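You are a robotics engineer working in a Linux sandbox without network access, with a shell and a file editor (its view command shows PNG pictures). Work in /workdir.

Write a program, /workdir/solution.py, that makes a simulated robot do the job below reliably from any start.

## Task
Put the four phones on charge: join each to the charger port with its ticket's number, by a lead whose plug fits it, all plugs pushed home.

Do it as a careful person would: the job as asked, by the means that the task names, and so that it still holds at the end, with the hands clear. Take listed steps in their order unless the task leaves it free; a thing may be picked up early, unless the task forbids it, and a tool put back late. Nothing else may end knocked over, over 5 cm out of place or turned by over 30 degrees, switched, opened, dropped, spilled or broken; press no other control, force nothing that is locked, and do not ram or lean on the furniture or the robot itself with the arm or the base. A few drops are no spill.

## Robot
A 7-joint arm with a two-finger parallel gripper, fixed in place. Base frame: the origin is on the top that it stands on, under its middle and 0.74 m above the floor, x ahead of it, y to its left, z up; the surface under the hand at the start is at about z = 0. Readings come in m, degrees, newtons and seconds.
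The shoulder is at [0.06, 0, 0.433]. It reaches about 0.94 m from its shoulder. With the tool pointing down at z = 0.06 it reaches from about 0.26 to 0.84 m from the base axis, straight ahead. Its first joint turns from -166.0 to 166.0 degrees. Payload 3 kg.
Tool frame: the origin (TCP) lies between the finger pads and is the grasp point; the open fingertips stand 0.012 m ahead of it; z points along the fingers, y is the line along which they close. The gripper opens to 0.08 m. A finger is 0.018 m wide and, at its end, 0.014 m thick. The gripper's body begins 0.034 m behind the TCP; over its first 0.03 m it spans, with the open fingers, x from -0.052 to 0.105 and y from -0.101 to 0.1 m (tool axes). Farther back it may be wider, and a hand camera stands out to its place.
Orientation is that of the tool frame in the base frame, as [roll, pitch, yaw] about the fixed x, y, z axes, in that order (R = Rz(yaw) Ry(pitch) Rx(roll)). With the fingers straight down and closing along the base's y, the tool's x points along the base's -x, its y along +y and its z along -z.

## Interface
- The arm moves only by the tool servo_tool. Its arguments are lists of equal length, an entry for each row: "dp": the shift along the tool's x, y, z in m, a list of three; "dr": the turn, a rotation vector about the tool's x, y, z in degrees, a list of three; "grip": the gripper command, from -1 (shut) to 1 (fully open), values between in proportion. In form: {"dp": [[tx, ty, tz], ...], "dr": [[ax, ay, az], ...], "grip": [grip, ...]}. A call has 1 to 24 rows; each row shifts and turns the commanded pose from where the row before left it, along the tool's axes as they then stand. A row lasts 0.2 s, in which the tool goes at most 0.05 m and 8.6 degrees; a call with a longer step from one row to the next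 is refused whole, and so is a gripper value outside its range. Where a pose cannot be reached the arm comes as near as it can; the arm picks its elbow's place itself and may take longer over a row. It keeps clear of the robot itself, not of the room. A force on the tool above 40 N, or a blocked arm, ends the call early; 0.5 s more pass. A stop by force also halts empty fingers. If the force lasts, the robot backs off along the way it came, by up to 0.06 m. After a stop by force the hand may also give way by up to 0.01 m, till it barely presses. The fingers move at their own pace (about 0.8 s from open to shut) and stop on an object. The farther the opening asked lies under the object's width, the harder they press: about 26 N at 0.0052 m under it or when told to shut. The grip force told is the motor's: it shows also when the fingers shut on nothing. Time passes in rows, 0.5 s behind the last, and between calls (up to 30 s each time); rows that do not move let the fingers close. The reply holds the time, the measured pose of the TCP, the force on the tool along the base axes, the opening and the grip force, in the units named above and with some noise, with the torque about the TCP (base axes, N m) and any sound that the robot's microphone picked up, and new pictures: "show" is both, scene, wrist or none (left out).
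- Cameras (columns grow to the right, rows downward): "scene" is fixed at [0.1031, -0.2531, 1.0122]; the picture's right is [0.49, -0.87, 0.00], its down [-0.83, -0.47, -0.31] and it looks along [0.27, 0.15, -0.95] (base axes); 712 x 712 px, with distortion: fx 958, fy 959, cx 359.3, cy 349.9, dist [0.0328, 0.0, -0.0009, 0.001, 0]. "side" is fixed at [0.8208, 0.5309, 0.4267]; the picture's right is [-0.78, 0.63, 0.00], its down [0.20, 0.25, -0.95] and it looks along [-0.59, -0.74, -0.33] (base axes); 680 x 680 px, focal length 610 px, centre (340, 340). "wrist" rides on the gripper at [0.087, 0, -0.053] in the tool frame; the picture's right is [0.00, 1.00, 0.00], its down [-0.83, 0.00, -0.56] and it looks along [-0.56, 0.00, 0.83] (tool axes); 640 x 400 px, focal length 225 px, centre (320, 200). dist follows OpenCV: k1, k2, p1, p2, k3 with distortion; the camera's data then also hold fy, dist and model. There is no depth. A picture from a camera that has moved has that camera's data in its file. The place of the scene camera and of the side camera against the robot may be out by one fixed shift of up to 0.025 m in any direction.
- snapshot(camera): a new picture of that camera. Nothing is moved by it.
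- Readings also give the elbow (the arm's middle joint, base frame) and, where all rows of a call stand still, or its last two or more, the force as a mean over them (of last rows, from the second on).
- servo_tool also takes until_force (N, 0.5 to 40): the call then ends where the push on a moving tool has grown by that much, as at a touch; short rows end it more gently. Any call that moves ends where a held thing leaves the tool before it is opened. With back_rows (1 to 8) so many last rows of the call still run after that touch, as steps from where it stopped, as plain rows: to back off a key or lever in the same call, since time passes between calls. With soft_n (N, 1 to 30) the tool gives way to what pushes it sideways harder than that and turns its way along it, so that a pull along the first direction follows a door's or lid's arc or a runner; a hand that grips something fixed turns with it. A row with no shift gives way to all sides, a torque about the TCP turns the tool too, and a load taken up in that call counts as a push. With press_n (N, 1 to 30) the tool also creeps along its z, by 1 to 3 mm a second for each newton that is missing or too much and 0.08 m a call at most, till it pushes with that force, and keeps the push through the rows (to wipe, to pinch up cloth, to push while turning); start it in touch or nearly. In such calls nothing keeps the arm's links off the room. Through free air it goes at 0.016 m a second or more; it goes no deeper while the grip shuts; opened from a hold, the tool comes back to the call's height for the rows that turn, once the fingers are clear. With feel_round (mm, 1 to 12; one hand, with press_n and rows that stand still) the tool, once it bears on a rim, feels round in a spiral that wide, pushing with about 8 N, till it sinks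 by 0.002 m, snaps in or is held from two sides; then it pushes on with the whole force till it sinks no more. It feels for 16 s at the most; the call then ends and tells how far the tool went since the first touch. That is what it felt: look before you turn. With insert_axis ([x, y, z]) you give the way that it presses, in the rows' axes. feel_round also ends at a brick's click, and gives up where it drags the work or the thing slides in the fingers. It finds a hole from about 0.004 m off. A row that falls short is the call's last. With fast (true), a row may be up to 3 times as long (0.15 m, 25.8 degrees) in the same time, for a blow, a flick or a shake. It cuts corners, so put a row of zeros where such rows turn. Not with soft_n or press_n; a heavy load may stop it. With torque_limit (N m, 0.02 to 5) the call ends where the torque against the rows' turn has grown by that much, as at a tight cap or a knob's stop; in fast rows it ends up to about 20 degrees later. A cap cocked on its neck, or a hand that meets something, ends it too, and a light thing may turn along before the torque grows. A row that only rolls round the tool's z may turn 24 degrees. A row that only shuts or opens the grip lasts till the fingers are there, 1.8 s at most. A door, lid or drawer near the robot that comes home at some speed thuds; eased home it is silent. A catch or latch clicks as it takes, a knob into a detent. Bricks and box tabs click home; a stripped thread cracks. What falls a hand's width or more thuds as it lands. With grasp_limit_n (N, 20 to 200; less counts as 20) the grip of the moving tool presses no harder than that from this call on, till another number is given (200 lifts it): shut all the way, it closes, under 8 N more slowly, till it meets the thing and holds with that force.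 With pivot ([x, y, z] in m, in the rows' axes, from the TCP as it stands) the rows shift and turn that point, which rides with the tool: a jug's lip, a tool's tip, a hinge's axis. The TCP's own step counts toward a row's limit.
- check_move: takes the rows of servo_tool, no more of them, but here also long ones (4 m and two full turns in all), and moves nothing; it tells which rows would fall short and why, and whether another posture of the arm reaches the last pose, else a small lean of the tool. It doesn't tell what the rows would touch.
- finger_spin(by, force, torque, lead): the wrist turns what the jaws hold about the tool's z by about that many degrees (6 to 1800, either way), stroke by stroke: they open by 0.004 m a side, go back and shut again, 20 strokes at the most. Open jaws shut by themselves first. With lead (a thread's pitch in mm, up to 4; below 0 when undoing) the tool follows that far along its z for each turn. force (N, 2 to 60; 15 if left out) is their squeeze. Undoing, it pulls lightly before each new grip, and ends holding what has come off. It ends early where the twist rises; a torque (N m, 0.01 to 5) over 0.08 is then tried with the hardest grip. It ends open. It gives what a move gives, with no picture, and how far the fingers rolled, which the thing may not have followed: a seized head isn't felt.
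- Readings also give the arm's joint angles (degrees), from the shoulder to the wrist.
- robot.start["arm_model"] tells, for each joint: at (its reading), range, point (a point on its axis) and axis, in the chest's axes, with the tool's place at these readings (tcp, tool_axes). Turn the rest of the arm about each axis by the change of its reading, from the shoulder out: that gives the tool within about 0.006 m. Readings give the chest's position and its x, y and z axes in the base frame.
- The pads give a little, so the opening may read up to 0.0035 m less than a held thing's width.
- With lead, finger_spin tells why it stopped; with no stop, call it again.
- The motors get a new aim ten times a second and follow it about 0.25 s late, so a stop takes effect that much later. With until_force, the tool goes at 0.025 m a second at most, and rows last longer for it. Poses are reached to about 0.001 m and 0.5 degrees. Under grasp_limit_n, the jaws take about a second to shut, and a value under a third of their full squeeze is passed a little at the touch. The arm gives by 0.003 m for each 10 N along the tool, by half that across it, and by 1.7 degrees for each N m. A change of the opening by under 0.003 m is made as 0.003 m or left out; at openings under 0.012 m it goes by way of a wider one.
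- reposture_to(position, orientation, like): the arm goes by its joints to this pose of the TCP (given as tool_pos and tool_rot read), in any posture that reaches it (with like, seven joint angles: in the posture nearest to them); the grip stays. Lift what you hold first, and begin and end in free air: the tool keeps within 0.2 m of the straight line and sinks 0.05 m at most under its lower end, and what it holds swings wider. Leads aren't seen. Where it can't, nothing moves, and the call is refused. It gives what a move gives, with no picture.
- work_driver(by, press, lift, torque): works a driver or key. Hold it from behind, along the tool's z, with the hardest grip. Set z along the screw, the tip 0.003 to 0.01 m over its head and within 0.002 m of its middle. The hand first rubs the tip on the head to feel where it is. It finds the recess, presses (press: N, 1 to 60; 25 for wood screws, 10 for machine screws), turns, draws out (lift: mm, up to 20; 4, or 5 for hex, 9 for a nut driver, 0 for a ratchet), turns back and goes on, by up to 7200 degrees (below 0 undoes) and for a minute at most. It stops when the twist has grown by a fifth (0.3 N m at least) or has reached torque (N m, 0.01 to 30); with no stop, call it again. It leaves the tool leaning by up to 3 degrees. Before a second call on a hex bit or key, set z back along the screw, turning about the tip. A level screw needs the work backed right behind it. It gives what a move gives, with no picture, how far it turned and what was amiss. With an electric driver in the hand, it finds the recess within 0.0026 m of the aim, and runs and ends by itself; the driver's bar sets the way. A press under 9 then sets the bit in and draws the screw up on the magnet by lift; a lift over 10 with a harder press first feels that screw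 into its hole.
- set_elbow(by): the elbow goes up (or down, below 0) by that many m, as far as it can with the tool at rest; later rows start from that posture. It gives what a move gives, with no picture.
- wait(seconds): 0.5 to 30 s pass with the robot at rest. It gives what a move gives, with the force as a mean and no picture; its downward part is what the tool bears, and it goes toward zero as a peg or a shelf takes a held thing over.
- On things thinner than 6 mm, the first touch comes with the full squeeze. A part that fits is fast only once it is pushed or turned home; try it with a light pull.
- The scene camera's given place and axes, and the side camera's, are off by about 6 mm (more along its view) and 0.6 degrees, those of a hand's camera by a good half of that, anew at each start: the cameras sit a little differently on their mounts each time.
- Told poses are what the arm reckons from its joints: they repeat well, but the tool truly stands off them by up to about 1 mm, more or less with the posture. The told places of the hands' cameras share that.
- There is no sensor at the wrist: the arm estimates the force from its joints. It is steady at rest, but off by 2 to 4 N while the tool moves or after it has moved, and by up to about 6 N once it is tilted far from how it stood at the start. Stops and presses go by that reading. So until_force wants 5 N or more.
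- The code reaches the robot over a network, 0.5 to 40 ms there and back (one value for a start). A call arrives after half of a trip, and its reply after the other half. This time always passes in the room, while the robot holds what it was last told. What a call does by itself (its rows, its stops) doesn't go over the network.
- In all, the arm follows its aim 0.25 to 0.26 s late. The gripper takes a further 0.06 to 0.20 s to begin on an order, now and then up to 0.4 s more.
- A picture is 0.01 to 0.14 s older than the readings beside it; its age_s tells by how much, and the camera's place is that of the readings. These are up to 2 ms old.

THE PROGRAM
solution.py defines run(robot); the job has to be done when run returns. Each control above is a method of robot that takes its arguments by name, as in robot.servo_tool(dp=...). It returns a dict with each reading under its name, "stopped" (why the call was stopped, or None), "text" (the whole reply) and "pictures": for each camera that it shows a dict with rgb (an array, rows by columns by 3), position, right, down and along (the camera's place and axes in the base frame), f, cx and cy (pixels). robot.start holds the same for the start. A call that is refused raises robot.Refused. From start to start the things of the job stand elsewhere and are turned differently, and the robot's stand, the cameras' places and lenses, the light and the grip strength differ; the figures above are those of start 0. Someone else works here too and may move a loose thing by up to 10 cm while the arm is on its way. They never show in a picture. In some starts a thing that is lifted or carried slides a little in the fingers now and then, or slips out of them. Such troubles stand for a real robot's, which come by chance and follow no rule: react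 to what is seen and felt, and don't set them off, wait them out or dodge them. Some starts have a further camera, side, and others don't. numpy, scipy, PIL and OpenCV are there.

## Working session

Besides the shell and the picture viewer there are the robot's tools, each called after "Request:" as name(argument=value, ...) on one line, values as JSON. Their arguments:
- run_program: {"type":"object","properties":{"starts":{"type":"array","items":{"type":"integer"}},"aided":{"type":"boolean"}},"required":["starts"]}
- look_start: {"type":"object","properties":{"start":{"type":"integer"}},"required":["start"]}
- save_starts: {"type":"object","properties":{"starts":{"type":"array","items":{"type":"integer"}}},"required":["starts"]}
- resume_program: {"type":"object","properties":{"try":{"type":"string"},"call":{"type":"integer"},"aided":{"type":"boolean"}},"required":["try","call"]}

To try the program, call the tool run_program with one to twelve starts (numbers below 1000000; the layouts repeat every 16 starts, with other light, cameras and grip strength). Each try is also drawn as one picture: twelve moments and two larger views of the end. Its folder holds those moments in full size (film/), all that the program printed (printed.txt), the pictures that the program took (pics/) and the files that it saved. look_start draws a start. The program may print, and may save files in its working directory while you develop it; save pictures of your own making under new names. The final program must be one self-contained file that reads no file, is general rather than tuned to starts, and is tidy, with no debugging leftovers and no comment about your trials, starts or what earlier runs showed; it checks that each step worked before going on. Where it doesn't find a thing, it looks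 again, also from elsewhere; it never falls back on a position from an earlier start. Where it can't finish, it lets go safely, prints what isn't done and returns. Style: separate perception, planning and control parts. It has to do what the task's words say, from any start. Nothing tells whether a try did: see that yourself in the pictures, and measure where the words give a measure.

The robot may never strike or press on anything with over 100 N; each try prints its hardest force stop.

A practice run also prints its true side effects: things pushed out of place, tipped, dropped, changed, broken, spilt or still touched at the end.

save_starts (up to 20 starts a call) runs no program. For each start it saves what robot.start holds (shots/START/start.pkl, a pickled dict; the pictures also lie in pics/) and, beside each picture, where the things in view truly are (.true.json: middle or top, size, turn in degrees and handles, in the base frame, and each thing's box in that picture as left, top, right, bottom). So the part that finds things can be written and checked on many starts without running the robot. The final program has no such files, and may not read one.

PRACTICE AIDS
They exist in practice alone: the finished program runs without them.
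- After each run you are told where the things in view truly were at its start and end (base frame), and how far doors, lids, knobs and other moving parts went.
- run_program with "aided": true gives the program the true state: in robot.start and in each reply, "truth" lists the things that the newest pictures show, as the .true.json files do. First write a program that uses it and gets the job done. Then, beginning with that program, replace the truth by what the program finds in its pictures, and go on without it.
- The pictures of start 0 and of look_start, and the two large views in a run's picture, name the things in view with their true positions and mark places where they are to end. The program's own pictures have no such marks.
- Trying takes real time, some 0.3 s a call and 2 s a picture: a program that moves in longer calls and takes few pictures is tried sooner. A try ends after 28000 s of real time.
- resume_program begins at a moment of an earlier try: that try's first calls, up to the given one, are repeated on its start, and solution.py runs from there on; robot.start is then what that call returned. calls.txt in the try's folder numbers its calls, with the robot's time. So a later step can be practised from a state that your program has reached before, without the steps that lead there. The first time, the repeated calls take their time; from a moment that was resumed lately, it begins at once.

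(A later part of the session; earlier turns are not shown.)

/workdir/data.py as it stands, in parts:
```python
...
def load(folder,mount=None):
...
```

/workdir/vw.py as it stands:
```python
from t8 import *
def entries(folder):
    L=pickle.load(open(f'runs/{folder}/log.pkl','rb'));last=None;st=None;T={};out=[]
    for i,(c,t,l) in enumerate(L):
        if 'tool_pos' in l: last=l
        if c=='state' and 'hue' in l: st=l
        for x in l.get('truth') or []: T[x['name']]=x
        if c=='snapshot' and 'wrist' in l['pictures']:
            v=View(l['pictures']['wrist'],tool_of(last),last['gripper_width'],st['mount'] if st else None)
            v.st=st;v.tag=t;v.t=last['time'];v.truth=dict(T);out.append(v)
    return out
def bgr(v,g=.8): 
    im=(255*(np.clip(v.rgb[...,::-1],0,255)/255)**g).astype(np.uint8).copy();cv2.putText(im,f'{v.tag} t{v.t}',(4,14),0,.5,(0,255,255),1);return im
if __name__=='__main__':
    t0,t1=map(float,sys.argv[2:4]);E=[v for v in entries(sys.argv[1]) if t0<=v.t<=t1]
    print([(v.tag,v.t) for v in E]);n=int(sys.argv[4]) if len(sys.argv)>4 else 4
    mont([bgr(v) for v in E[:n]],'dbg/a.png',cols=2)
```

```bash
cd /workdir; python3 sm.py 013_start51 013_start54 013_start57 013_start61 013_start50| cut -c1-260
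```

```text
== 013_start51
 roll_for [phone 2] = -38.0000
33 t19 wide[14, -6]: (0.4069, 0.203 -87,q0.98) take[8,h-87,along 0]=0.0010 in=True
57 t64 wide[12, -4]: (0.3039, 0.1636 -114,q0.98) take[8,h-114,along 0]=0.0010 in=True
81 t92 wide[10, -12]: (0.2497, 0.2484 -112,q0.98) TOW take[6,h-112,along 2]=0.0000
95 t111 wide[10, -12]: (0.3033, 0.2273 -120,q0.77) TOW take[6,h-41,along 6]=0.0001 !!SOUND(106 tow pop)
109 t131 wide[10, -12]: (0.3063, 0.2222 -146,q0.97) TOW take[6,h-160,along 14]=None
125 t152 wide[10, -12]: (0.3064, 0.2222 -146,q0.94) TOW take[6,h77,along 50]=0.0000
143 t177 wide[10, -12]: (0.3081, 0.2222 -147,q0.97) TOW take[6,h-62,along 34]=0.0000
158 t200 wide[10, -12]: (0.2995, 0.2049 -140,q0.99) TOW take[6,h-137,along 2]=0.0001
172 t220 wide[10, -12]: (0.3058, 0.1516 -121,q0.99) take[20,h-121,along 0]=0.0008 in=True
196 t249 flat[10, -12]: (0.3817, 0.1603 -107,q0.79) TOW take[6,h-119,along 36]=0.0000
213 t275 flat[10, -12]: (0.3817, 0.155 -97,q0.78) TOW take[6,h100,along 34]=0.0007
231 t305 flat[10, -12]: (0.415, 0.1791 -122,q0.66) TOW take[6,h4,along 22]=-0.0001
248 t335 flat[10, -12]: (0.3845, 0.1538 -50,q0.68) TOW take[6,h9,along 20]=0.0005 !!SOUND(268 tow pop)
271 t352 flat[10, -12]: (0.3895, 0.1213 -65,q0.73) TOW take[6,h-32,along 26]=0.0008
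294 t381 flat[10, -12]: (0.4209, 0.17 -151,q0.84) take[20,h-151,along 0]=0.0013 !!SOUND(311 carry pop) roll -5.5 in=True
327 t429 flat[10, -12]: out=None
334 t437 flat[10, -12]: out in=False LAY_DOWN
381 t499 flat[10, -12]: (0.3101, 0.1687 -107,q0.93) TOW take[6,h-86,along 10]=None
391 t511 flat[10, -12]: (0.3121, 0.1579 -103,q0.94) TOW take[6,h-93,along 10]=None
401 t523 flat[14, -6]: (0.495, 0.1619 -123,q0.98) take[20,h-123,along 0]=0.0013 in=True
428 t558 round[12, -4]: (0.326, 0.2538 103,q0.76) TOW
449 t573 round[12, -4]: (0.3258, 0.2537 103,q0.74) TOW
464 t582 round[12, -4]: (0.3257, 0.2542 102,q0.76) TOW
479 t591 round[12, -4]: (0.326, 0.2539 102,q0.75) TOW
494 t600 round[12, -4]: (0.3259, 0.2537 102,q0.76) TOW take[6,h64,along 8]=None
515 t620 round[12, -4]: (0.3495, 0.1382 -39,q0.70) take[32,h-67,along 0]=None
550 t656 round[12, -4]: (0.326, 0.2551 104,q0.77) TOW take[6,h61,along 2]=None
564 t674 round[12, -4]: (0.3267, 0.2547 104,q0.72) TOW
580 t687 round[12, -4]: (0.3265, 0.2547 104,q0.72) TOW
595 t696 round[12, -4]: (0.3267, 0.2546 104,q0.72) TOW
610 t705 wide[6, -4]: (0.6616, 0.0881 -56,q0.99) TOW take[6,h-59,along 6]=0.0000
624 t724 wide[6, -4]: (0.7072, 0.2256 -36,q0.98) take[8,h-36,along 0]=0.0010 in=True
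668 t782 round[6, -4]: (0.7064, 0.1208 -45,q0.98) take[8,h-73,along 0]=0.0009 in=True
== 013_start54
 roll_for [phone 2] = -38.0000
36 t32 wide[11, -4]: (0.343, 0.1842 -91,q0.96) take[8,h-91,along 0]=0.0008 in=True
60 t63 wide[14, -6]: (0.4016, 0.2059 -124,q0.96) take[8,h-124,along 0]=0.0010 in=True
84 t94 wide[10, -11]: (0.2122, 0.2484 -74,q0.98) take[20,h-74,along 0]=0.0011 in=True
108 t126 flat[10, -11]: (0.1631, 0.2289 -150,q0.97) TOW take[6,h-174,along 4]=0.0005
123 t147 flat[10, -11]: (0.3121, 0.2544 -151,q0.95) take[8,h-151,along 0]=0.0008 in=True
147 t180 flat[10, -11]: out in=True
163 t203 round[11, -4]: (0.2862, 0.1852 -84,q0.90) take[8,h-84,along 0]=0.0009 in=True
187 t231 flat[14, -6]: (0.4507, 0.172 -137,q0.90) TOW take[-12,h-121,along 10]=0.0000
229 t247 flat[14, -6]: (0.3745, 0.2024 -125,q0.65) TOW take[6,h-123,along 4]=0.0000
246 t272 flat[14, -6]: (0.4281, 0.1797 -125,q0.96) take[8,h-125,along 0]=0.0011 roll 3.5 in=True
277 t311 wide[7, -5]: (0.5669, 0.1537 -79,q0.95) take[32,h-51,along 0]=0.0011 !!SOUND(290 carry pop) roll 9.0 in=False LAY_DOWN
344 t409 wide[7, -5]: (0.4491, 0.1819 -104,q0.89) TOW take[6,h-20,along 14]=0.0000
358 t428 wide[7, -5]: NOTFOUND TOW (0.5949, 0.2309 -38,q0.95) take[6,h-6,along 2]=0.0001
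399 t481 wide[7, -5]: (0.5383, 0.1696 -110,q0.95) TOW take[6,h-105,along 2]=0.0000
416 t501 wide[7, -5]: (0.5862, 0.1595 -90,q0.87) TOW take[6,h-84,along 2]=0.0000
430 t517 wide[7, -5]: (0.6301, 0.1579 -71,q0.89) TOW take[6,h-70,along 2]=0.0000
444 t535 wide[7, -5]: (0.6566, 0.1913 -45,q0.97) TOW take[6,h-42,along 2]=0.0001
458 t553 wide[7, -5]: (0.6614, 0.2425 -24,q0.95) TOW take[6,h-24,along 2]=0.0001
472 t571 wide[7, -5]: NOTFOUND TOW (0.6048, 0.2322 -33,q0.95) take[6,h66,along 8]=0.0000
518 t636 wide[7, -5]: NOTFOUND TOW (0.608, 0.2489 -13,q0.94) take[6,h-177,along 2]=None
558 t686 round[7, -5]: (0.6081, 0.2488 -13,q0.95) take[8,h-13,along 0]=0.0010 in=True
== 013_start57
 roll_for [phone 2] = -22.0000
47 t84 wide[11, -4]: (0.4168, 0.0267 -117,q0.96) take[20,h-117,along 0]=0.0011 in=True
71 t117 wide[14, -6]: (0.4627, 0.0228 -84,q0.96) take[20,h-84,along 0]=0.0010 in=True
94 t145 wide[11, -14]: (0.1762, -0.0207 -91,q0.97) TOW take[6,h-20,along 44]=0.0000
119 t175 wide[11, -14]: (0.2638, -0.0243 -179,q0.98) TOW take[25,h-107,along 28]=None
142 t192 wide[11, -14]: (0.2636, -0.0246 180,q0.98) TOW
170 t199 wide[11, -14]: (0.2638, -0.0247 179,q0.98) TOW
196 t207 wide[11, -14]: (0.2637, -0.0245 180,q0.98) TOW
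220 t214 wide[11, -14]: (0.2638, -0.0245 180,q0.98) TOW
247 t222 wide[11, -14]: (0.2637, -0.0245 180,q0.98) TOW
274 t229 wide[11, -14]: (0.2637, -0.0245 179,q0.98) TOW
300 t237 wide[11, -14]: (0.2637, -0.0246 179,q0.98) TOW
328 t245 wide[11, -14]: (0.2638, -0.0244 179,q0.98) TOW
354 t252 flat[11, -14]: (0.1947, -0.0121 -167,q0.95) TOW take[6,h-151,along 20]=0.0000
371 t274 flat[11, -14]: (0.2392, 0.109 -131,q0.99) take[8,h-131,along 0]=0.0012 in=True
408 t330 flat[11, -14]: out in=True
424 t352 round[11, -4]: (0.3204, 0.0445 -124,q0.90) TOW take[6,h-134,along 14]=0.0004
438 t369 round[11, -4]: (0.4519, 0.0847 -142,q0.96) take[8,h-142,along 0]=0.0009 in=True
462 t398 flat[14, -6]: (0.5383, 0.0352 -73,q0.96) take[8,h-73,along 0]=0.0010 in=True
487 t429 wide[6, -4]: (0.7043, -0.0385 -60,q0.97) take[8,h-88,along 0]=0.0009 in=True
511 t458 round[6, -4]: (0.7524, -0.0102 -53,q0.97) take[8,h-53,along 0]=0.0008 in=True
== 013_start61
 roll_for [phone 2] = -22.0000
29 t20 wide[11, -4]: (0.4421, 0.2362 -104,q0.97) take[8,h-104,along 0]=0.0011 in=True
53 t61 wide[14, -6]: (0.5159, 0.1947 -64,q0.97) take[8,h-64,along 0]=0.0011 in=True
77 t94 wide[10, -13]: (0.216, 0.2129 -54,q0.98) TOW take[6,h-57,along 14]=0.0007
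91 t116 wide[10, -13]: (0.363, 0.2933 -89,q0.96) TOW take[6,h-84,along 4]=-0.0004
108 t141 wide[10, -13]: (0.3203, 0.268 -85,q0.99) take[8,h-85,along 0]=0.0010 in=True
132 t170 flat[10, -13]: (0.1777, 0.1833 -136,q0.99) TOW take[6,h-139,along 12]=0.0000
146 t190 flat[10, -13]: (0.3248, 0.202 -149,q0.98) TOW take[6,h-116,along 16]=0.0000
160 t211 flat[10, -13]: NOTFOUND TOW take[6,h172,along 2]=0.0000
201 t275 flat[10, -13]: (0.5094, 0.2623 -101,q0.95) take[8,h-101,along 0]=None
219 t298 flat[10, -13]: (0.508, 0.2627 -101,q0.95) TOW take[6,h-131,along 14]=None
229 t312 flat[10, -13]: (0.5067, 0.2622 -98,q0.96) TOW take[6,h-165,along 18]=0.0000
243 t334 flat[10, -13]: (0.5228, 0.2631 175,q0.96) take[8,h-157,along 0]=None
260 t356 flat[10, -13]: (0.5221, 0.2623 -159,q0.96) TOW take[6,h-166,along 6]=-0.0001
274 t379 flat[10, -13]: (0.536, 0.3656 -124,q0.98) TOW take[6,h-125,along 2]=0.0000
288 t398 flat[10, -13]: (0.5495, 0.3293 -131,q0.96) TOW take[6,h-132,along 2]=0.0000
302 t417 round[11, -4]: (0.3637, 0.2211 -102,q0.97) take[8,h-102,along 0]=0.0010 in=True
326 t446 flat[14, -6]: (0.5663, 0.219 -65,q0.94) take[8,h-65,along 0]=0.0013 in=True
350 t477 wide[8, -4]: (0.6024, 0.3238 -94,q0.84) TOW take[6,h-94,along 4]=0.0000
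364 t496 wide[8, -4]: (0.7063, 0.324 -83,q0.98) take[8,h-83,along 0]=0.0009 in=True
390 t525 round[8, -4]: (0.6605, 0.3139 -34,q0.97) take[8,h-34,along 0]=0.0009 in=True
== 013_start50
 roll_for [phone 2] = -38.0000
36 t36 wide[11, -4]: (0.3763, -0.2314 -160,q0.98) take[8,h-160,along 0]=0.0011 in=True
60 t66 wide[14, -6]: (0.4346, -0.3126 -144,q0.95) take[8,h-144,along 0]=0.0010 in=True
88 t101 wide[10, -12]: (0.2944, -0.0743 -161,q0.99) take[8,h-161,along 0]=0.0005 in=True
112 t132 flat[10, -12]: (0.2755, -0.0246 155,q0.99) take[8,h155,along 0]=0.0008 in=True
136 t166 flat[10, -12]: out in=True
152 t190 round[11, -4]: (0.3553, -0.177 -143,q0.93) take[8,h-143,along 0]=None
165 t201 round[11, -4]: (0.3554, -0.1771 -143,q0.94) TOW take[6,h-155,along 8]=-0.0003
179 t219 round[11, -4]: (0.2954, -0.1767 -149,q0.92) take[8,h-149,along 0]=0.0011 in=True
203 t246 flat[14, -6]: (0.4622, -0.3567 -76,q0.97) take[8,h-76,along 0]=0.0007 in=True
229 t278 wide[7, -5]: (0.539, -0.3373 -164,q0.98) take[8,h-164,along 0]=0.0008 in=True
255 t310 round[7, -5]: (0.5497, -0.3909 -103,q0.98) take[8,h-103,along 0]=0.0011 in=True
```

```bash
cd /workdir; cat > jn.py <<'E'
import sys,pickle,numpy as np
log=pickle.load(open(f'runs/{sys.argv[1]}/log.pkl','rb'))
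t0,t1=map(float,sys.argv[2:4]);step=int(sys.argv[4]) if len(sys.argv)>4 else 1
rows=[(c,tag,l) for c,tag,l in log if 'tool_pos' in l and c!='snapshot' and t0<=l['time']<=t1]
for c,tag,l in rows[::step]:
    k=[k for k in l if 'joint' in k][0]
    print(tag,l['time'],np.round(l['tool_pos'],3),np.round(l['tool_rot']),np.round(l[k]),np.round(l['elbow'],2))
E
python3 - <<'E'
import pickle
log=pickle.load(open('/workdir/runs/013_start48/log.pkl','rb'))
print(log[0][2].keys())
for j in log[0][2]['arm_model']['joints'] if 'joints' in log[0][2]['arm_model'] else [log[0][2]['arm_model']]: print(j)
E
python3 jn.py 013_start48 0 400 10; python3 jn.py 013_start48 375 400 1 | head -20
```

```text
dict_keys(['stopped', 'text', 'time', 'tool_pos', 'tool_rot', 'wrist_force', 'wrist_torque', 'gripper_width', 'finger_force', 'joint angles', 'elbow', 'chest position', 'chest axes', 'truth', 'pictures', 'arm_model'])
{'at': [18.17, -7.66, 2.47, 138.36, 0.38, 49.29, 20.36], 'range': [[-164.0, 164.0], [-99.0, 99.0], [-164.0, 164.0], [6.0, 174.0], [-164.0, 164.0], [-33.0, 179.0], [-209.0, 119.0]], 'point': [[0.06, 0.0, 0.0], [0.06, 0.0, 0.0], [0.02, -0.0131, 0.3132], [0.0965, 0.0157, 0.3242], [0.4197, 0.1361, 0.1363], [0.4197, 0.1361, 0.1363], [0.5022, 0.1667, 0.0293]], 'axis': [[0.0, 0.0, 1.0], [-0.3119, 0.9501, 0.0], [-0.1267, -0.0416, 0.9911], [-0.3521, 0.936, -0.0057], [0.7108, 0.2634, -0.6522], [-0.3481, 0.9375, -0.0008], [0.0003, -0.0007, -1.0]], 'slides': [False, False, False, False, False, False, False], 'tcp': [0.5022, 0.1666, -0.0707], 'tool_axes': [[-1.0, -0.0001, -0.0003], [-0.0001, 1.0, -0.0007], [0.0003, -0.0007, -1.0]]}
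 0.0 [0.502 0.167 0.362] [-180.    0.  180.] [ 18.  -8.   2. 138.   0.  49.  20.] [0.1  0.02 0.76]
touch_mat 37.7 [ 0.438 -0.145  0.019] [-180.   -8. -148.] [-11.  41.  -8. 142.  -9.   3. -40.] [ 0.32 -0.06  0.62]
plug_in 53.2 [ 0.321 -0.159  0.048] [ 180.   -8. -135.] [ -8.  35. -21. 160. -21. -12. -50.] [ 0.3  -0.06  0.65]
touch_mat 78.2 [ 0.469 -0.188  0.013] [-180.   -8. -111.] [-12.  44. -11. 135. -19.   1. -71.] [ 0.33 -0.08  0.6 ]
advance 94.2 [ 0.337 -0.192  0.049] [-180.   -8. -135.] [-14.  35. -17. 156. -14.  -8. -60.] [ 0.29 -0.08  0.65]
plug_in 116.8 [ 0.375 -0.207  0.049] [ 180.   -8. -135.] [  -0.   51.  -38.  126. -119.  -25.   49.] [ 0.35 -0.05  0.58]
take 146.0 [0.29  0.001 0.013] [-180.   -6.  180.] [ -34.   44.   13.  149. -120.   13.   98.] [ 0.3  -0.14  0.61]
take 168.1 [ 0.246 -0.035  0.016] [ 180.  -20. -175.] [-46.  42.  15. 155. -91.  22.  56.] [ 0.27 -0.18  0.61]
plug_in 185.7 [ 0.494 -0.332  0.046] [-161.  -19. -141.] [-51.  46.  13. 117. -91.  30.   1.] [ 0.25 -0.21  0.6 ]
plug_in 199.6 [ 0.494 -0.333  0.046] [-161.  -19. -141.] [-50.  46.  12. 117. -90.  30.   1.] [ 0.26 -0.2   0.6 ]
plug_in 213.5 [ 0.494 -0.332  0.044] [-161.  -19. -141.] [-49.  46.  12. 117. -89.  29.   1.] [ 0.26 -0.2   0.6 ]
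lay_down 229.1 [ 0.556 -0.251  0.016] [ 180.  -20. -135.] [-46.  55.  22. 106. -60.  44. -25.] [ 0.29 -0.2   0.55]
plug_in 250.5 [ 0.498 -0.334  0.045] [-170.   -8. -136.] [-56.  47.  14. 117. -71.  19. -23.] [ 0.24 -0.23  0.59]
draw_out 268.2 [ 0.522 -0.311  0.042] [ 158.   -9. -131.] [-58.  58.  28.  97. -36.  60. -58.] [ 0.25 -0.24  0.54]
take 297.8 [ 0.496 -0.091  0.106] [-179.   -7.   52.] [ 66.  70. -68. 138.  99.  65.  57.] [0.26 0.25 0.51]
find 318.3 [0.508 0.005 0.097] [-180.  -34. -135.] [ 70.  65. -58. 122.  42.  60. -64.] [0.23 0.26 0.52]
tow 337.9 [ 0.436 -0.211  0.211] [180.  -6. 159.] [ 56.  53. -80. 141.  65.  60. -52.] [0.27 0.17 0.61]
find 359.0 [ 0.526 -0.22   0.097] [ 180.  -34. -135.] [ 46.  75. -61. 116.  47.  52. -86.] [0.33 0.18 0.48]
plug_in 378.3 [ 0.276 -0.109  0.045] [-180.   -8. -135.] [  41.   46.  -32.  155.  116.   21. -147.] [0.3  0.15 0.6 ]
plug_in 377.4 [ 0.277 -0.113  0.045] [-180.   -8. -135.] [  40.   46.  -32.  155.  115.   21. -148.] [0.3  0.15 0.6 ]
plug_in 378.3 [ 0.276 -0.109  0.045] [-180.   -8. -135.] [  41.   46.  -32.  155.  116.   21. -147.] [0.3  0.15 0.6 ]
plug_in 380.0 [ 0.274 -0.112  0.045] [-180.   -8. -135.] [  41.   46.  -32.  155.  116.   21. -148.] [0.3  0.15 0.6 ]
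plug_in 382.9 [ 0.264 -0.121  0.044] [ 180.   -8. -135.] [  41.   47.  -34.  156.  117.   23. -150.] [0.3  0.15 0.6 ]
advance 383.8 [ 0.264 -0.121  0.044] [ 180.   -8. -135.] [  41.   48.  -34.  156.  117.   23. -150.] [0.3  0.15 0.6 ]
advance 386.4 [ 0.268 -0.118  0.21 ] [ 180.   -8. -135.] [ -63.    9.   50.  155.  148.  -27. -209.] [ 0.16 -0.06  0.74]
```

```bash
cd /workdir; python3 jn.py 013_start56 340 400 1 | head -12;  python3 jn.py 013_start53 322 370 1 | head -20; python3 jn.py 013_start57 190 200 1; grep -n "^5[5-8] " runs/013_start53/log.txt
```

```text
plug_in 340.1 [ 0.282 -0.109  0.045] [-180.   -8. -135.] [  74.   68.  -48.  159.  115.   50. -127.] [0.21 0.29 0.5 ]
plug_in 342.4 [ 0.278 -0.114  0.044] [-180.   -8. -135.] [  74.   69.  -48.  159.  116.   51. -128.] [0.21 0.29 0.49]
plug_in 343.3 [ 0.277 -0.109  0.044] [-180.   -8. -135.] [  74.   69.  -47.  159.  116.   50. -128.] [0.2  0.29 0.5 ]
plug_in 346.3 [ 0.268 -0.117  0.045] [ 180.   -8. -135.] [  73.   69.  -47.  160.  118.   51. -130.] [0.21 0.28 0.49]
plug_in 348.3 [ 0.265 -0.121  0.045] [ 180.   -8. -135.] [  72.   70.  -47.  160.  118.   52. -132.] [0.21 0.28 0.49]
advance 349.2 [ 0.265 -0.121  0.045] [-180.   -8. -135.] [  73.   70.  -47.  160.  118.   51. -131.] [0.21 0.28 0.49]
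advance 352.5 [ 0.268 -0.118  0.21 ] [-180.   -8. -135.] [ -68.   10.   55.  155.  146.  -28. -206.] [ 0.16 -0.07  0.74]
plug_in 324.2 [ 0.326 -0.034  0.045] [180.  -8. -90.] [ -45.   36.   22.  153. -117.   22.    1.] [ 0.26 -0.15  0.64]
plug_in 325.1 [ 0.322 -0.031  0.045] [180.  -8. -90.] [ -45.   36.   22.  153. -118.   22.    2.] [ 0.26 -0.15  0.64]
plug_in 328.1 [ 0.322 -0.043  0.044] [180.  -8. -90.] [ -46.   36.   21.  153. -119.   21.    1.] [ 0.25 -0.16  0.64]
plug_in 330.2 [ 0.322 -0.048  0.045] [180.  -8. -90.] [ -46.   36.   20.  153. -119.   21.    0.] [ 0.25 -0.16  0.64]
advance 331.1 [ 0.322 -0.048  0.045] [-180.   -8.  -90.] [ -46.   36.   20.  153. -119.   21.    1.] [ 0.25 -0.16  0.64]
advance 333.9 [ 0.322 -0.043  0.21 ] [-180.   -8.  -90.] [  68.   24.  -82.  153. -141.  -26.   42.] [0.19 0.1  0.72]
find 344.9 [ 0.307 -0.008  0.098] [-180.  -34.  -90.] [  82.   62.  -60.  147. -122.  -25.   63.] [0.17 0.28 0.55]
find 348.8 [0.29  0.07  0.147] [180. -34. -90.] [  90.   50.  -54.  140. -156.  -33.  107.] [0.13 0.27 0.6 ]
find 360.5 [0.29  0.07  0.147] [180. -34. -90.] [  90.   50.  -54.  140. -156.  -33.  107.] [0.13 0.27 0.6 ]
find 364.3 [ 0.308 -0.007  0.098] [-180.  -34.  -90.] [  76.   56.  -53.  143. -140.  -21.   81.] [0.19 0.26 0.57]
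find 366.6 [0.29  0.07  0.148] [-180.  -34.  -90.] [  90.   50.  -54.  141. -156.  -33.  106.] [0.12 0.27 0.6 ]
touch_mat 190.8 [0.412 0.007 0.019] [-180.  -25. -107.] [  49.   66.  -41.  114. -142.  -30.   94.] [0.31 0.2  0.5 ]
take 191.5 [0.412 0.007 0.019] [-180.  -25. -107.] [  49.   66.  -41.  114. -142.  -30.   94.] [0.31 0.2  0.5 ]
take 192.3 [0.412 0.007 0.043] [-180.  -25. -107.] [  51.   63.  -43.  117. -143.  -31.   93.] [0.3  0.2  0.52]
find 194.4 [0.263 0.028 0.097] [-180.  -34.  -90.] [  85.   54.  -49.  146. -143.  -22.   94.] [0.15 0.28 0.58]
tow 198.9 [0.323 0.038 0.107] [180. -34. -90.] [  83.   59.  -55.  138. -141.  -29.   88.] [0.17 0.28 0.56]
39:55 take t 98.0 [0.4407, 0.0734, 0.0432] [180.0, -8.0, -118.0] F [-1.4, -0.6, 1.0] w 0.0224  
40:56 touch_mat t 98.9 [0.4393, 0.073, 0.0192] [180.0, -8.0, -117.9] F [-0.2, 0.0, 0.9] w 0.0224  
41:57 touch_mat t 101.6 [0.4389, 0.0731, 0.0136] [180.0, -8.0, -117.9] F [-0.2, 0.8, -0.2] w 0.0224  stopped in row 11: the force on the tool passed its limit at 40 N (the
43:58 take t 102.3 [0.4392, 0.0731, 0.0143] [180.0, -8.0, -117.9] F [-0.3, 0.7, -0.2] w 0.0224  
```

```bash
cd /workdir; ls runs/013_start51 runs/013_start51/film | head -40; cat vw2.py t18.py; sed -n '/^81 /,/^125 /p' runs/013_start51/log.txt | cut -c1-200
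```

```text
runs/013_start51:
calls.txt
film
film.png
log.pkl
log.txt
pics
printed.txt
solution.py

runs/013_start51/film:
00_0s.png
01_48s.png
02_72s.png
03_108s.png
04_155s.png
05_194s.png
06_272s.png
07_349s.png
08_479s.png
09_660s.png
10_735s.png
11_817s.png
from vw import *
f=sys.argv[1];ts=list(map(float,sys.argv[2:]));E=entries(f)
mont([cv2.resize(bgr(min(E,key=lambda v:abs(v.t-t))),None,fx=.8,fy=.8,interpolation=cv2.INTER_AREA) for t in ts],'dbg/a.png',cols=3)
from vw import *
def top(v,name=None,mid=(0.0,.13),half=(.26,.17),step=.001):
    rack=Pose(*v.st['rack']);c=rack((mid[0],mid[1],.003))
    g=plane_grid(c,rack.R[:,0],-rack.R[:,1],half,step)
    im=v.sample(g)[...,::-1]*v.shows(g)[...,None];im=np.clip(255*(im/np.percentile(im,99.5))**.8,0,255).astype(np.uint8).copy()
    if name and name in v.truth:
        q=rack.inverse()(np.array(v.truth[name]['centre']));cv2.circle(im,(int((q[0]-mid[0]+half[0])/step),int((mid[1]+half[1]-q[1])/step)),24,(0,0,255),1)
    cv2.putText(im,'%s t%.0f'%(v.tag,v.t),(2,12),0,.42,(0,255,255),1);return im
if __name__=='__main__':
    f,name=sys.argv[1:3];t0,t1=map(float,sys.argv[3:5]);tags=sys.argv[5].split(',') if len(sys.argv)>5 else ('find','tow')
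    E=[v for v in entries(f) if t0<=v.t<=t1 and v.tag in tags];print(len(E));E=E[::max(1,int(np.ceil(len(E)/6)))]
    mont([top(v,name+' plug') for v in E],'dbg/a.png',cols=3)
81 advance t 91.5 [0.339, 0.1056, 0.2101] [179.8, -8.0, -90.0] F [-1.4, -1.7, -1.4] w 0.0199  
>> advance [End(wide,[10, -12])] call 81 t 91.5
83 find t 93.6 [0.3016, 0.2804, 0.0971] [-179.8, -33.8, -89.7] F [-0.8, -2.2, -1.2] w 0.08  
84 find snapshot
<< find  = [mat,Plug(wide,[0.2497, 0.2484, 0.004],-112,q0.98)]
>> tow [End(wide,[10, -12]),mat,Plug(wide,[0.2497, 0.2484, 0.004],-112,q0.98)] call 84 t 93.6
86 take t 98.8 [0.2589, 0.2725, 0.0435] [179.9, -6.2, -111.8] F [-1.3, -0.7, -0.1] w 0.0131  
87 touch_mat t 99.8 [0.2588, 0.2726, 0.0195] [179.9, -6.2, -111.8] F [0.4, 0.1, 0.2] w 0.0131  
88 touch_mat t 102.7 [0.2597, 0.2729, 0.0133] [179.9, -6.2, -111.7] F [-0.6, -0.2, 1.1] w 0.0131  stopped in row 12: the force on the tool changed by as much as was ask
<< touch_mat  = 0.0004
89 take t 103.4 [0.2597, 0.2729, 0.0133] [179.9, -6.2, -111.7] F [-0.4, -0.1, 0.6] w 0.0131  
90 take t 104.6 [0.2597, 0.2728, 0.0133] [180.0, -5.7, -111.7] F [-0.9, -0.6, 0.3] w 0.0034  
<< take [End(wide,[10, -12]),Grip(lean 6,h-112,along 2,cost 0.2),[0.0012,0.0075],0.0005] = 0.0000
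92 tow t 108.3 [0.3138, 0.1828, 0.02] [-179.7, -6.1, -111.6] F [-0.6, -0.6, -0.4] w 0.0034  
93 tow t 109.2 [0.3138, 0.1828, 0.02] [-179.7, -6.0, -111.6] F [-0.7, -0.3, -0.7] w 0.0163  
95 tow t 111.3 [0.314, 0.1818, 0.2103] [-179.7, -6.0, -111.6] F [-1.9, -0.4, -1.7] w 0.0163  
>> advance [End(wide,[10, -12])] call 95 t 111.3
97 find t 113.2 [0.3093, 0.2204, 0.0978] [179.6, -33.8, -90.1] F [-0.5, -2.0, 0.9] w 0.08  
98 find snapshot
<< find  = [mat,Plug(wide,[0.3033, 0.2273, 0.004],-120,q0.77)]
>> tow [End(wide,[10, -12]),mat,Plug(wide,[0.3033, 0.2273, 0.004],-120,q0.77)] call 98 t 113.2
100 take t 119.3 [0.3063, 0.2695, 0.0433] [179.9, -6.2, -41.0] F [-1.1, 0.3, -0.6] w 0.0205  
101 touch_mat t 120.3 [0.3067, 0.2694, 0.0191] [-179.6, -6.1, -41.7] F [-0.2, -0.6, -0.1] w 0.0205  
102 touch_mat t 123.3 [0.306, 0.2696, 0.0134] [-179.7, -6.1, -41.6] F [-0.7, -0.5, 0.1] w 0.0207  stopped in row 12: the force on the tool changed by as much as was ask
<< touch_mat  = 0.0005
103 take t 124.1 [0.306, 0.2696, 0.0134] [-179.7, -6.1, -41.6] F [-1.2, -0.4, -0.2] w 0.0207  
104 take t 125.0 [0.3061, 0.2696, 0.0135] [-179.7, -6.1, -41.7] F [-0.6, -0.4, -0.4] w 0.0025  
<< take [End(wide,[10, -12]),Grip(lean 6,h-41,along 6,cost 2.8),[0.0012,0.0075],0.0005] = 0.0001
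106 tow t 128.5 [0.4098, 0.2456, 0.0198] [-179.7, -6.1, -41.6] F [-1.3, -0.2, -0.2] w 0.0025 pop 
107 tow t 129.4 [0.4094, 0.2461, 0.0196] [-179.7, -6.1, -41.6] F [-1.1, -0.2, -0.4] w 0.0156  
109 tow t 131.3 [0.4096, 0.2458, 0.2097] [-179.7, -6.1, -41.6] F [-1.2, -1.0, -0.1] w 0.0156  
>> advance [End(wide,[10, -12])] call 109 t 131.3
111 find t 133.6 [0.408, 0.2682, 0.0975] [179.8, -34.3, -89.8] F [-0.1, -1.2, 0.3] w 0.08  
112 find snapshot
114 find t 139.1 [0.3053, 0.2743, 0.0972] [179.9, -33.6, -89.8] F [-0.9, -1.3, -0.3] w 0.08  
115 find snapshot
<< find  = [mat,Plug(wide,[0.3063, 0.2222, 0.004],-146,q0.97)]
>> tow [End(wide,[10, -12]),mat,Plug(wide,[0.3063, 0.2222, 0.004],-146,q0.97)] call 115 t 139.1
117 tow t 142.8 [0.3556, 0.3174, 0.1074] [-179.9, -34.2, -90.3] F [-0.3, -2.4, -0.5] w 0.08  
118 tow snapshot
120 take t 145.9 [0.3749, 0.2729, 0.0427] [179.9, -6.2, -160.3] F [-0.7, 0.0, -0.5] w 0.0207  
121 touch_mat t 146.8 [0.3752, 0.2724, 0.0196] [179.9, -6.2, -160.2] F [-0.7, -0.4, -0.4] w 0.0207  
122 touch_mat t 149.1 [0.3759, 0.2733, 0.0163] [179.9, -6.1, -160.2] F [-0.8, -0.7, 1.0] w 0.0207  stopped in row 9: the force on the tool changed by as much as was aske
<< touch_mat  = 0.0034
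123 take t 149.8 [0.3759, 0.2733, 0.0163] [179.9, -6.1, -160.2] F [-0.9, -0.8, 0.8] w 0.0207  
125 take t 151.8 [0.3747, 0.2723, 0.2092] [179.9, -5.9, -159.8] F [-0.9, -0.2, -0.8] w 0.0207  
```

```bash
cd /workdir; OMP_NUM_THREADS=1 python3 t18.py 013_start51 'orange wide' 0 140 find,find_leads; cp dbg/a.png dbg/b.png; OMP_NUM_THREADS=1 python3 t18.py 013_start51 'orange flat' 140 400 find
```

```text
8
17Traceback (most recent call last):
  File "/workdir/t18.py", line 12, in <module>
    mont([top(v,name+' plug') for v in E],'dbg/a.png',cols=3)
          ~~~^^^^^^^^^^^^^^^^
  File "/workdir/t18.py", line 3, in top
    rack=Pose(*v.st['rack']);c=rack((mid[0],mid[1],.003))
               ~~~~^^^^^^^^
TypeError: 'NoneType' object is not subscriptable
```

View /workdir/dbg/b.png

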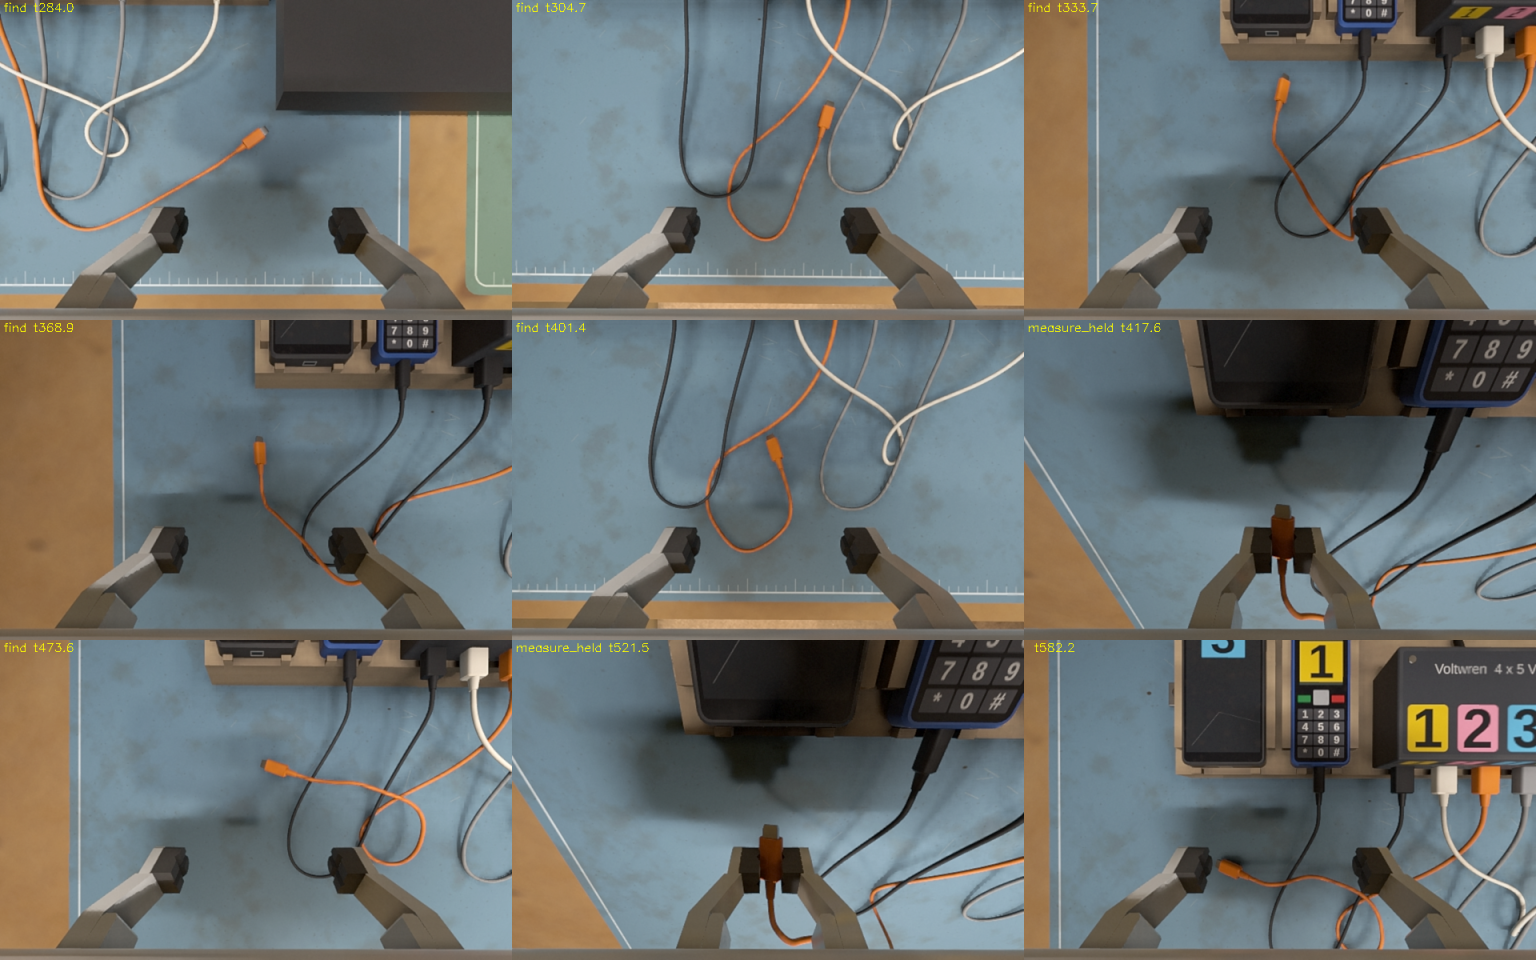

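```bash
cd /workdir; cat vw.py; OMP_NUM_THREADS=1 python3 vw2.py 013_start51 17 93.6 113.2 133.6 139.1 142.8 155 180 222
```

```text
from t8 import *
def entries(folder):
    L=pickle.load(open(f'runs/{folder}/log.pkl','rb'));last=None;st=None;T={};out=[]
    for i,(c,t,l) in enumerate(L):
        if 'tool_pos' in l: last=l
        if c=='state' and 'hue' in l: st=l
        for x in l.get('truth') or []: T[x['name']]=x
        if c=='snapshot' and 'wrist' in l['pictures']:
            v=View(l['pictures']['wrist'],tool_of(last),last['gripper_width'],st['mount'] if st else None)
            v.st=st;v.tag=t;v.t=last['time'];v.truth=dict(T);out.append(v)
    return out
def bgr(v,g=.8): 
    im=(255*(np.clip(v.rgb[...,::-1],0,255)/255)**g).astype(np.uint8).copy();cv2.putText(im,f'{v.tag} t{v.t}',(4,14),0,.5,(0,255,255),1);return im
if __name__=='__main__':
    t0,t1=map(float,sys.argv[2:4]);E=[v for v in entries(sys.argv[1]) if t0<=v.t<=t1]
    print([(v.tag,v.t) for v in E]);n=int(sys.argv[4]) if len(sys.argv)>4 else 4
    mont([bgr(v) for v in E[:n]],'dbg/a.png',cols=2)
```

View /workdir/dbg/a.png

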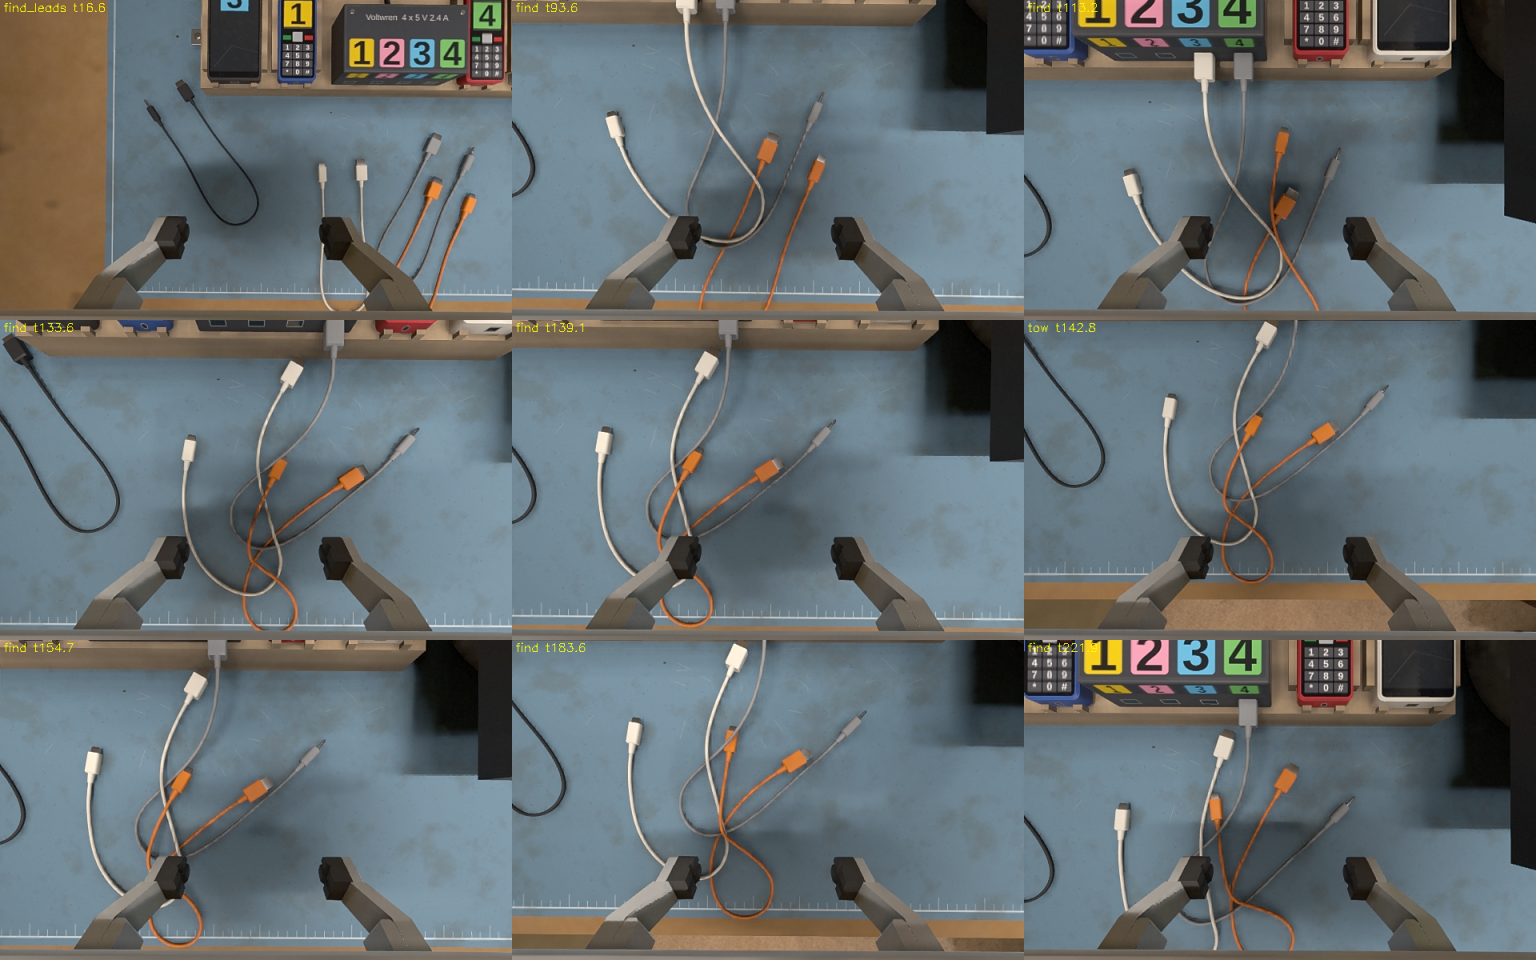

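```bash
cd /workdir; sed -n '/^277 /,/^296 /p' runs/013_start54/log.txt | cut -c1-200; OMP_NUM_THREADS=1 python3 vw2.py 013_start54 28 129 150 206 234 250 275 314 333
```

```text
277 advance t 310.9 [0.5886, 0.107, 0.21] [176.4, -8.1, -89.5] F [1.1, -1.6, -0.3] w 0.0159  
>> advance [End(wide,[7, -5])] call 277 t 310.9
279 find t 312.8 [0.5448, 0.2417, 0.0974] [-179.9, -33.8, -89.9] F [1.8, 0.9, 0.0] w 0.08  
280 find snapshot
<< find  = [mat,Plug(wide,[0.5669, 0.1537, 0.004],-79,q0.95)]
283 take t 316.5 [0.5657, 0.1609, 0.045] [-180.0, -32.0, -51.4] F [0.9, -0.2, 0.3] w 0.0331  
284 touch_mat t 317.4 [0.5648, 0.1618, 0.0218] [-180.0, -32.0, -51.4] F [-0.3, 0.2, 1.3] w 0.0331  
285 touch_mat t 320.5 [0.5655, 0.162, 0.0151] [-180.0, -31.9, -51.5] F [0.8, -1.4, 0.4] w 0.0331  stopped in row 13: the force on the tool changed by as much as was ask
<< touch_mat  = 0.0002
286 take t 321.2 [0.5655, 0.162, 0.0159] [-180.0, -31.9, -51.5] F [1.5, -1.8, -0.4] w 0.0331  
287 take t 322.1 [0.5655, 0.1622, 0.0162] [-179.9, -32.0, -51.5] F [0.5, -0.3, 0.9] w 0.0147  
<< take [End(wide,[7, -5]),Grip(lean 32,h-51,along 0,cost 5.0),[0.0138,0.0168],0.0010] = 0.0011
288 advance t 323.4 [0.5554, 0.1735, 0.0559] [180.0, -31.9, -51.5] F [1.5, 0.3, -1.0] w 0.0147  
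290 carry t 326.1 [0.4404, 0.1553, 0.062] [179.9, -32.3, -89.9] F [2.0, 0.6, 0.1] w 0.0147 pop 
291 measure_held snapshot
<< measure_held  = roll 9.0
293 plug_in t 327.7 [0.4457, 0.1212, 0.0497] [169.4, -31.6, -84.4] F [0.9, 0.5, 0.8] w 0.0147  
294 plug_in t 329.5 [0.4453, 0.1186, 0.0502] [169.5, -31.1, -84.4] F [0.8, 1.1, -0.6] w 0.0147  stopped in row 6: the force on the tool changed by as much as was aske
295 plug_in t 330.4 [0.4426, 0.1216, 0.05] [169.5, -31.1, -84.4] F [2.7, 0.4, 0.2] w 0.0147  
296 plug_in t 332.2 [0.4422, 0.1188, 0.0513] [169.7, -31.2, -84.2] F [1.3, 0.7, 0.2] w 0.0147  stopped in row 7: the force on the tool changed by as much as was aske
```

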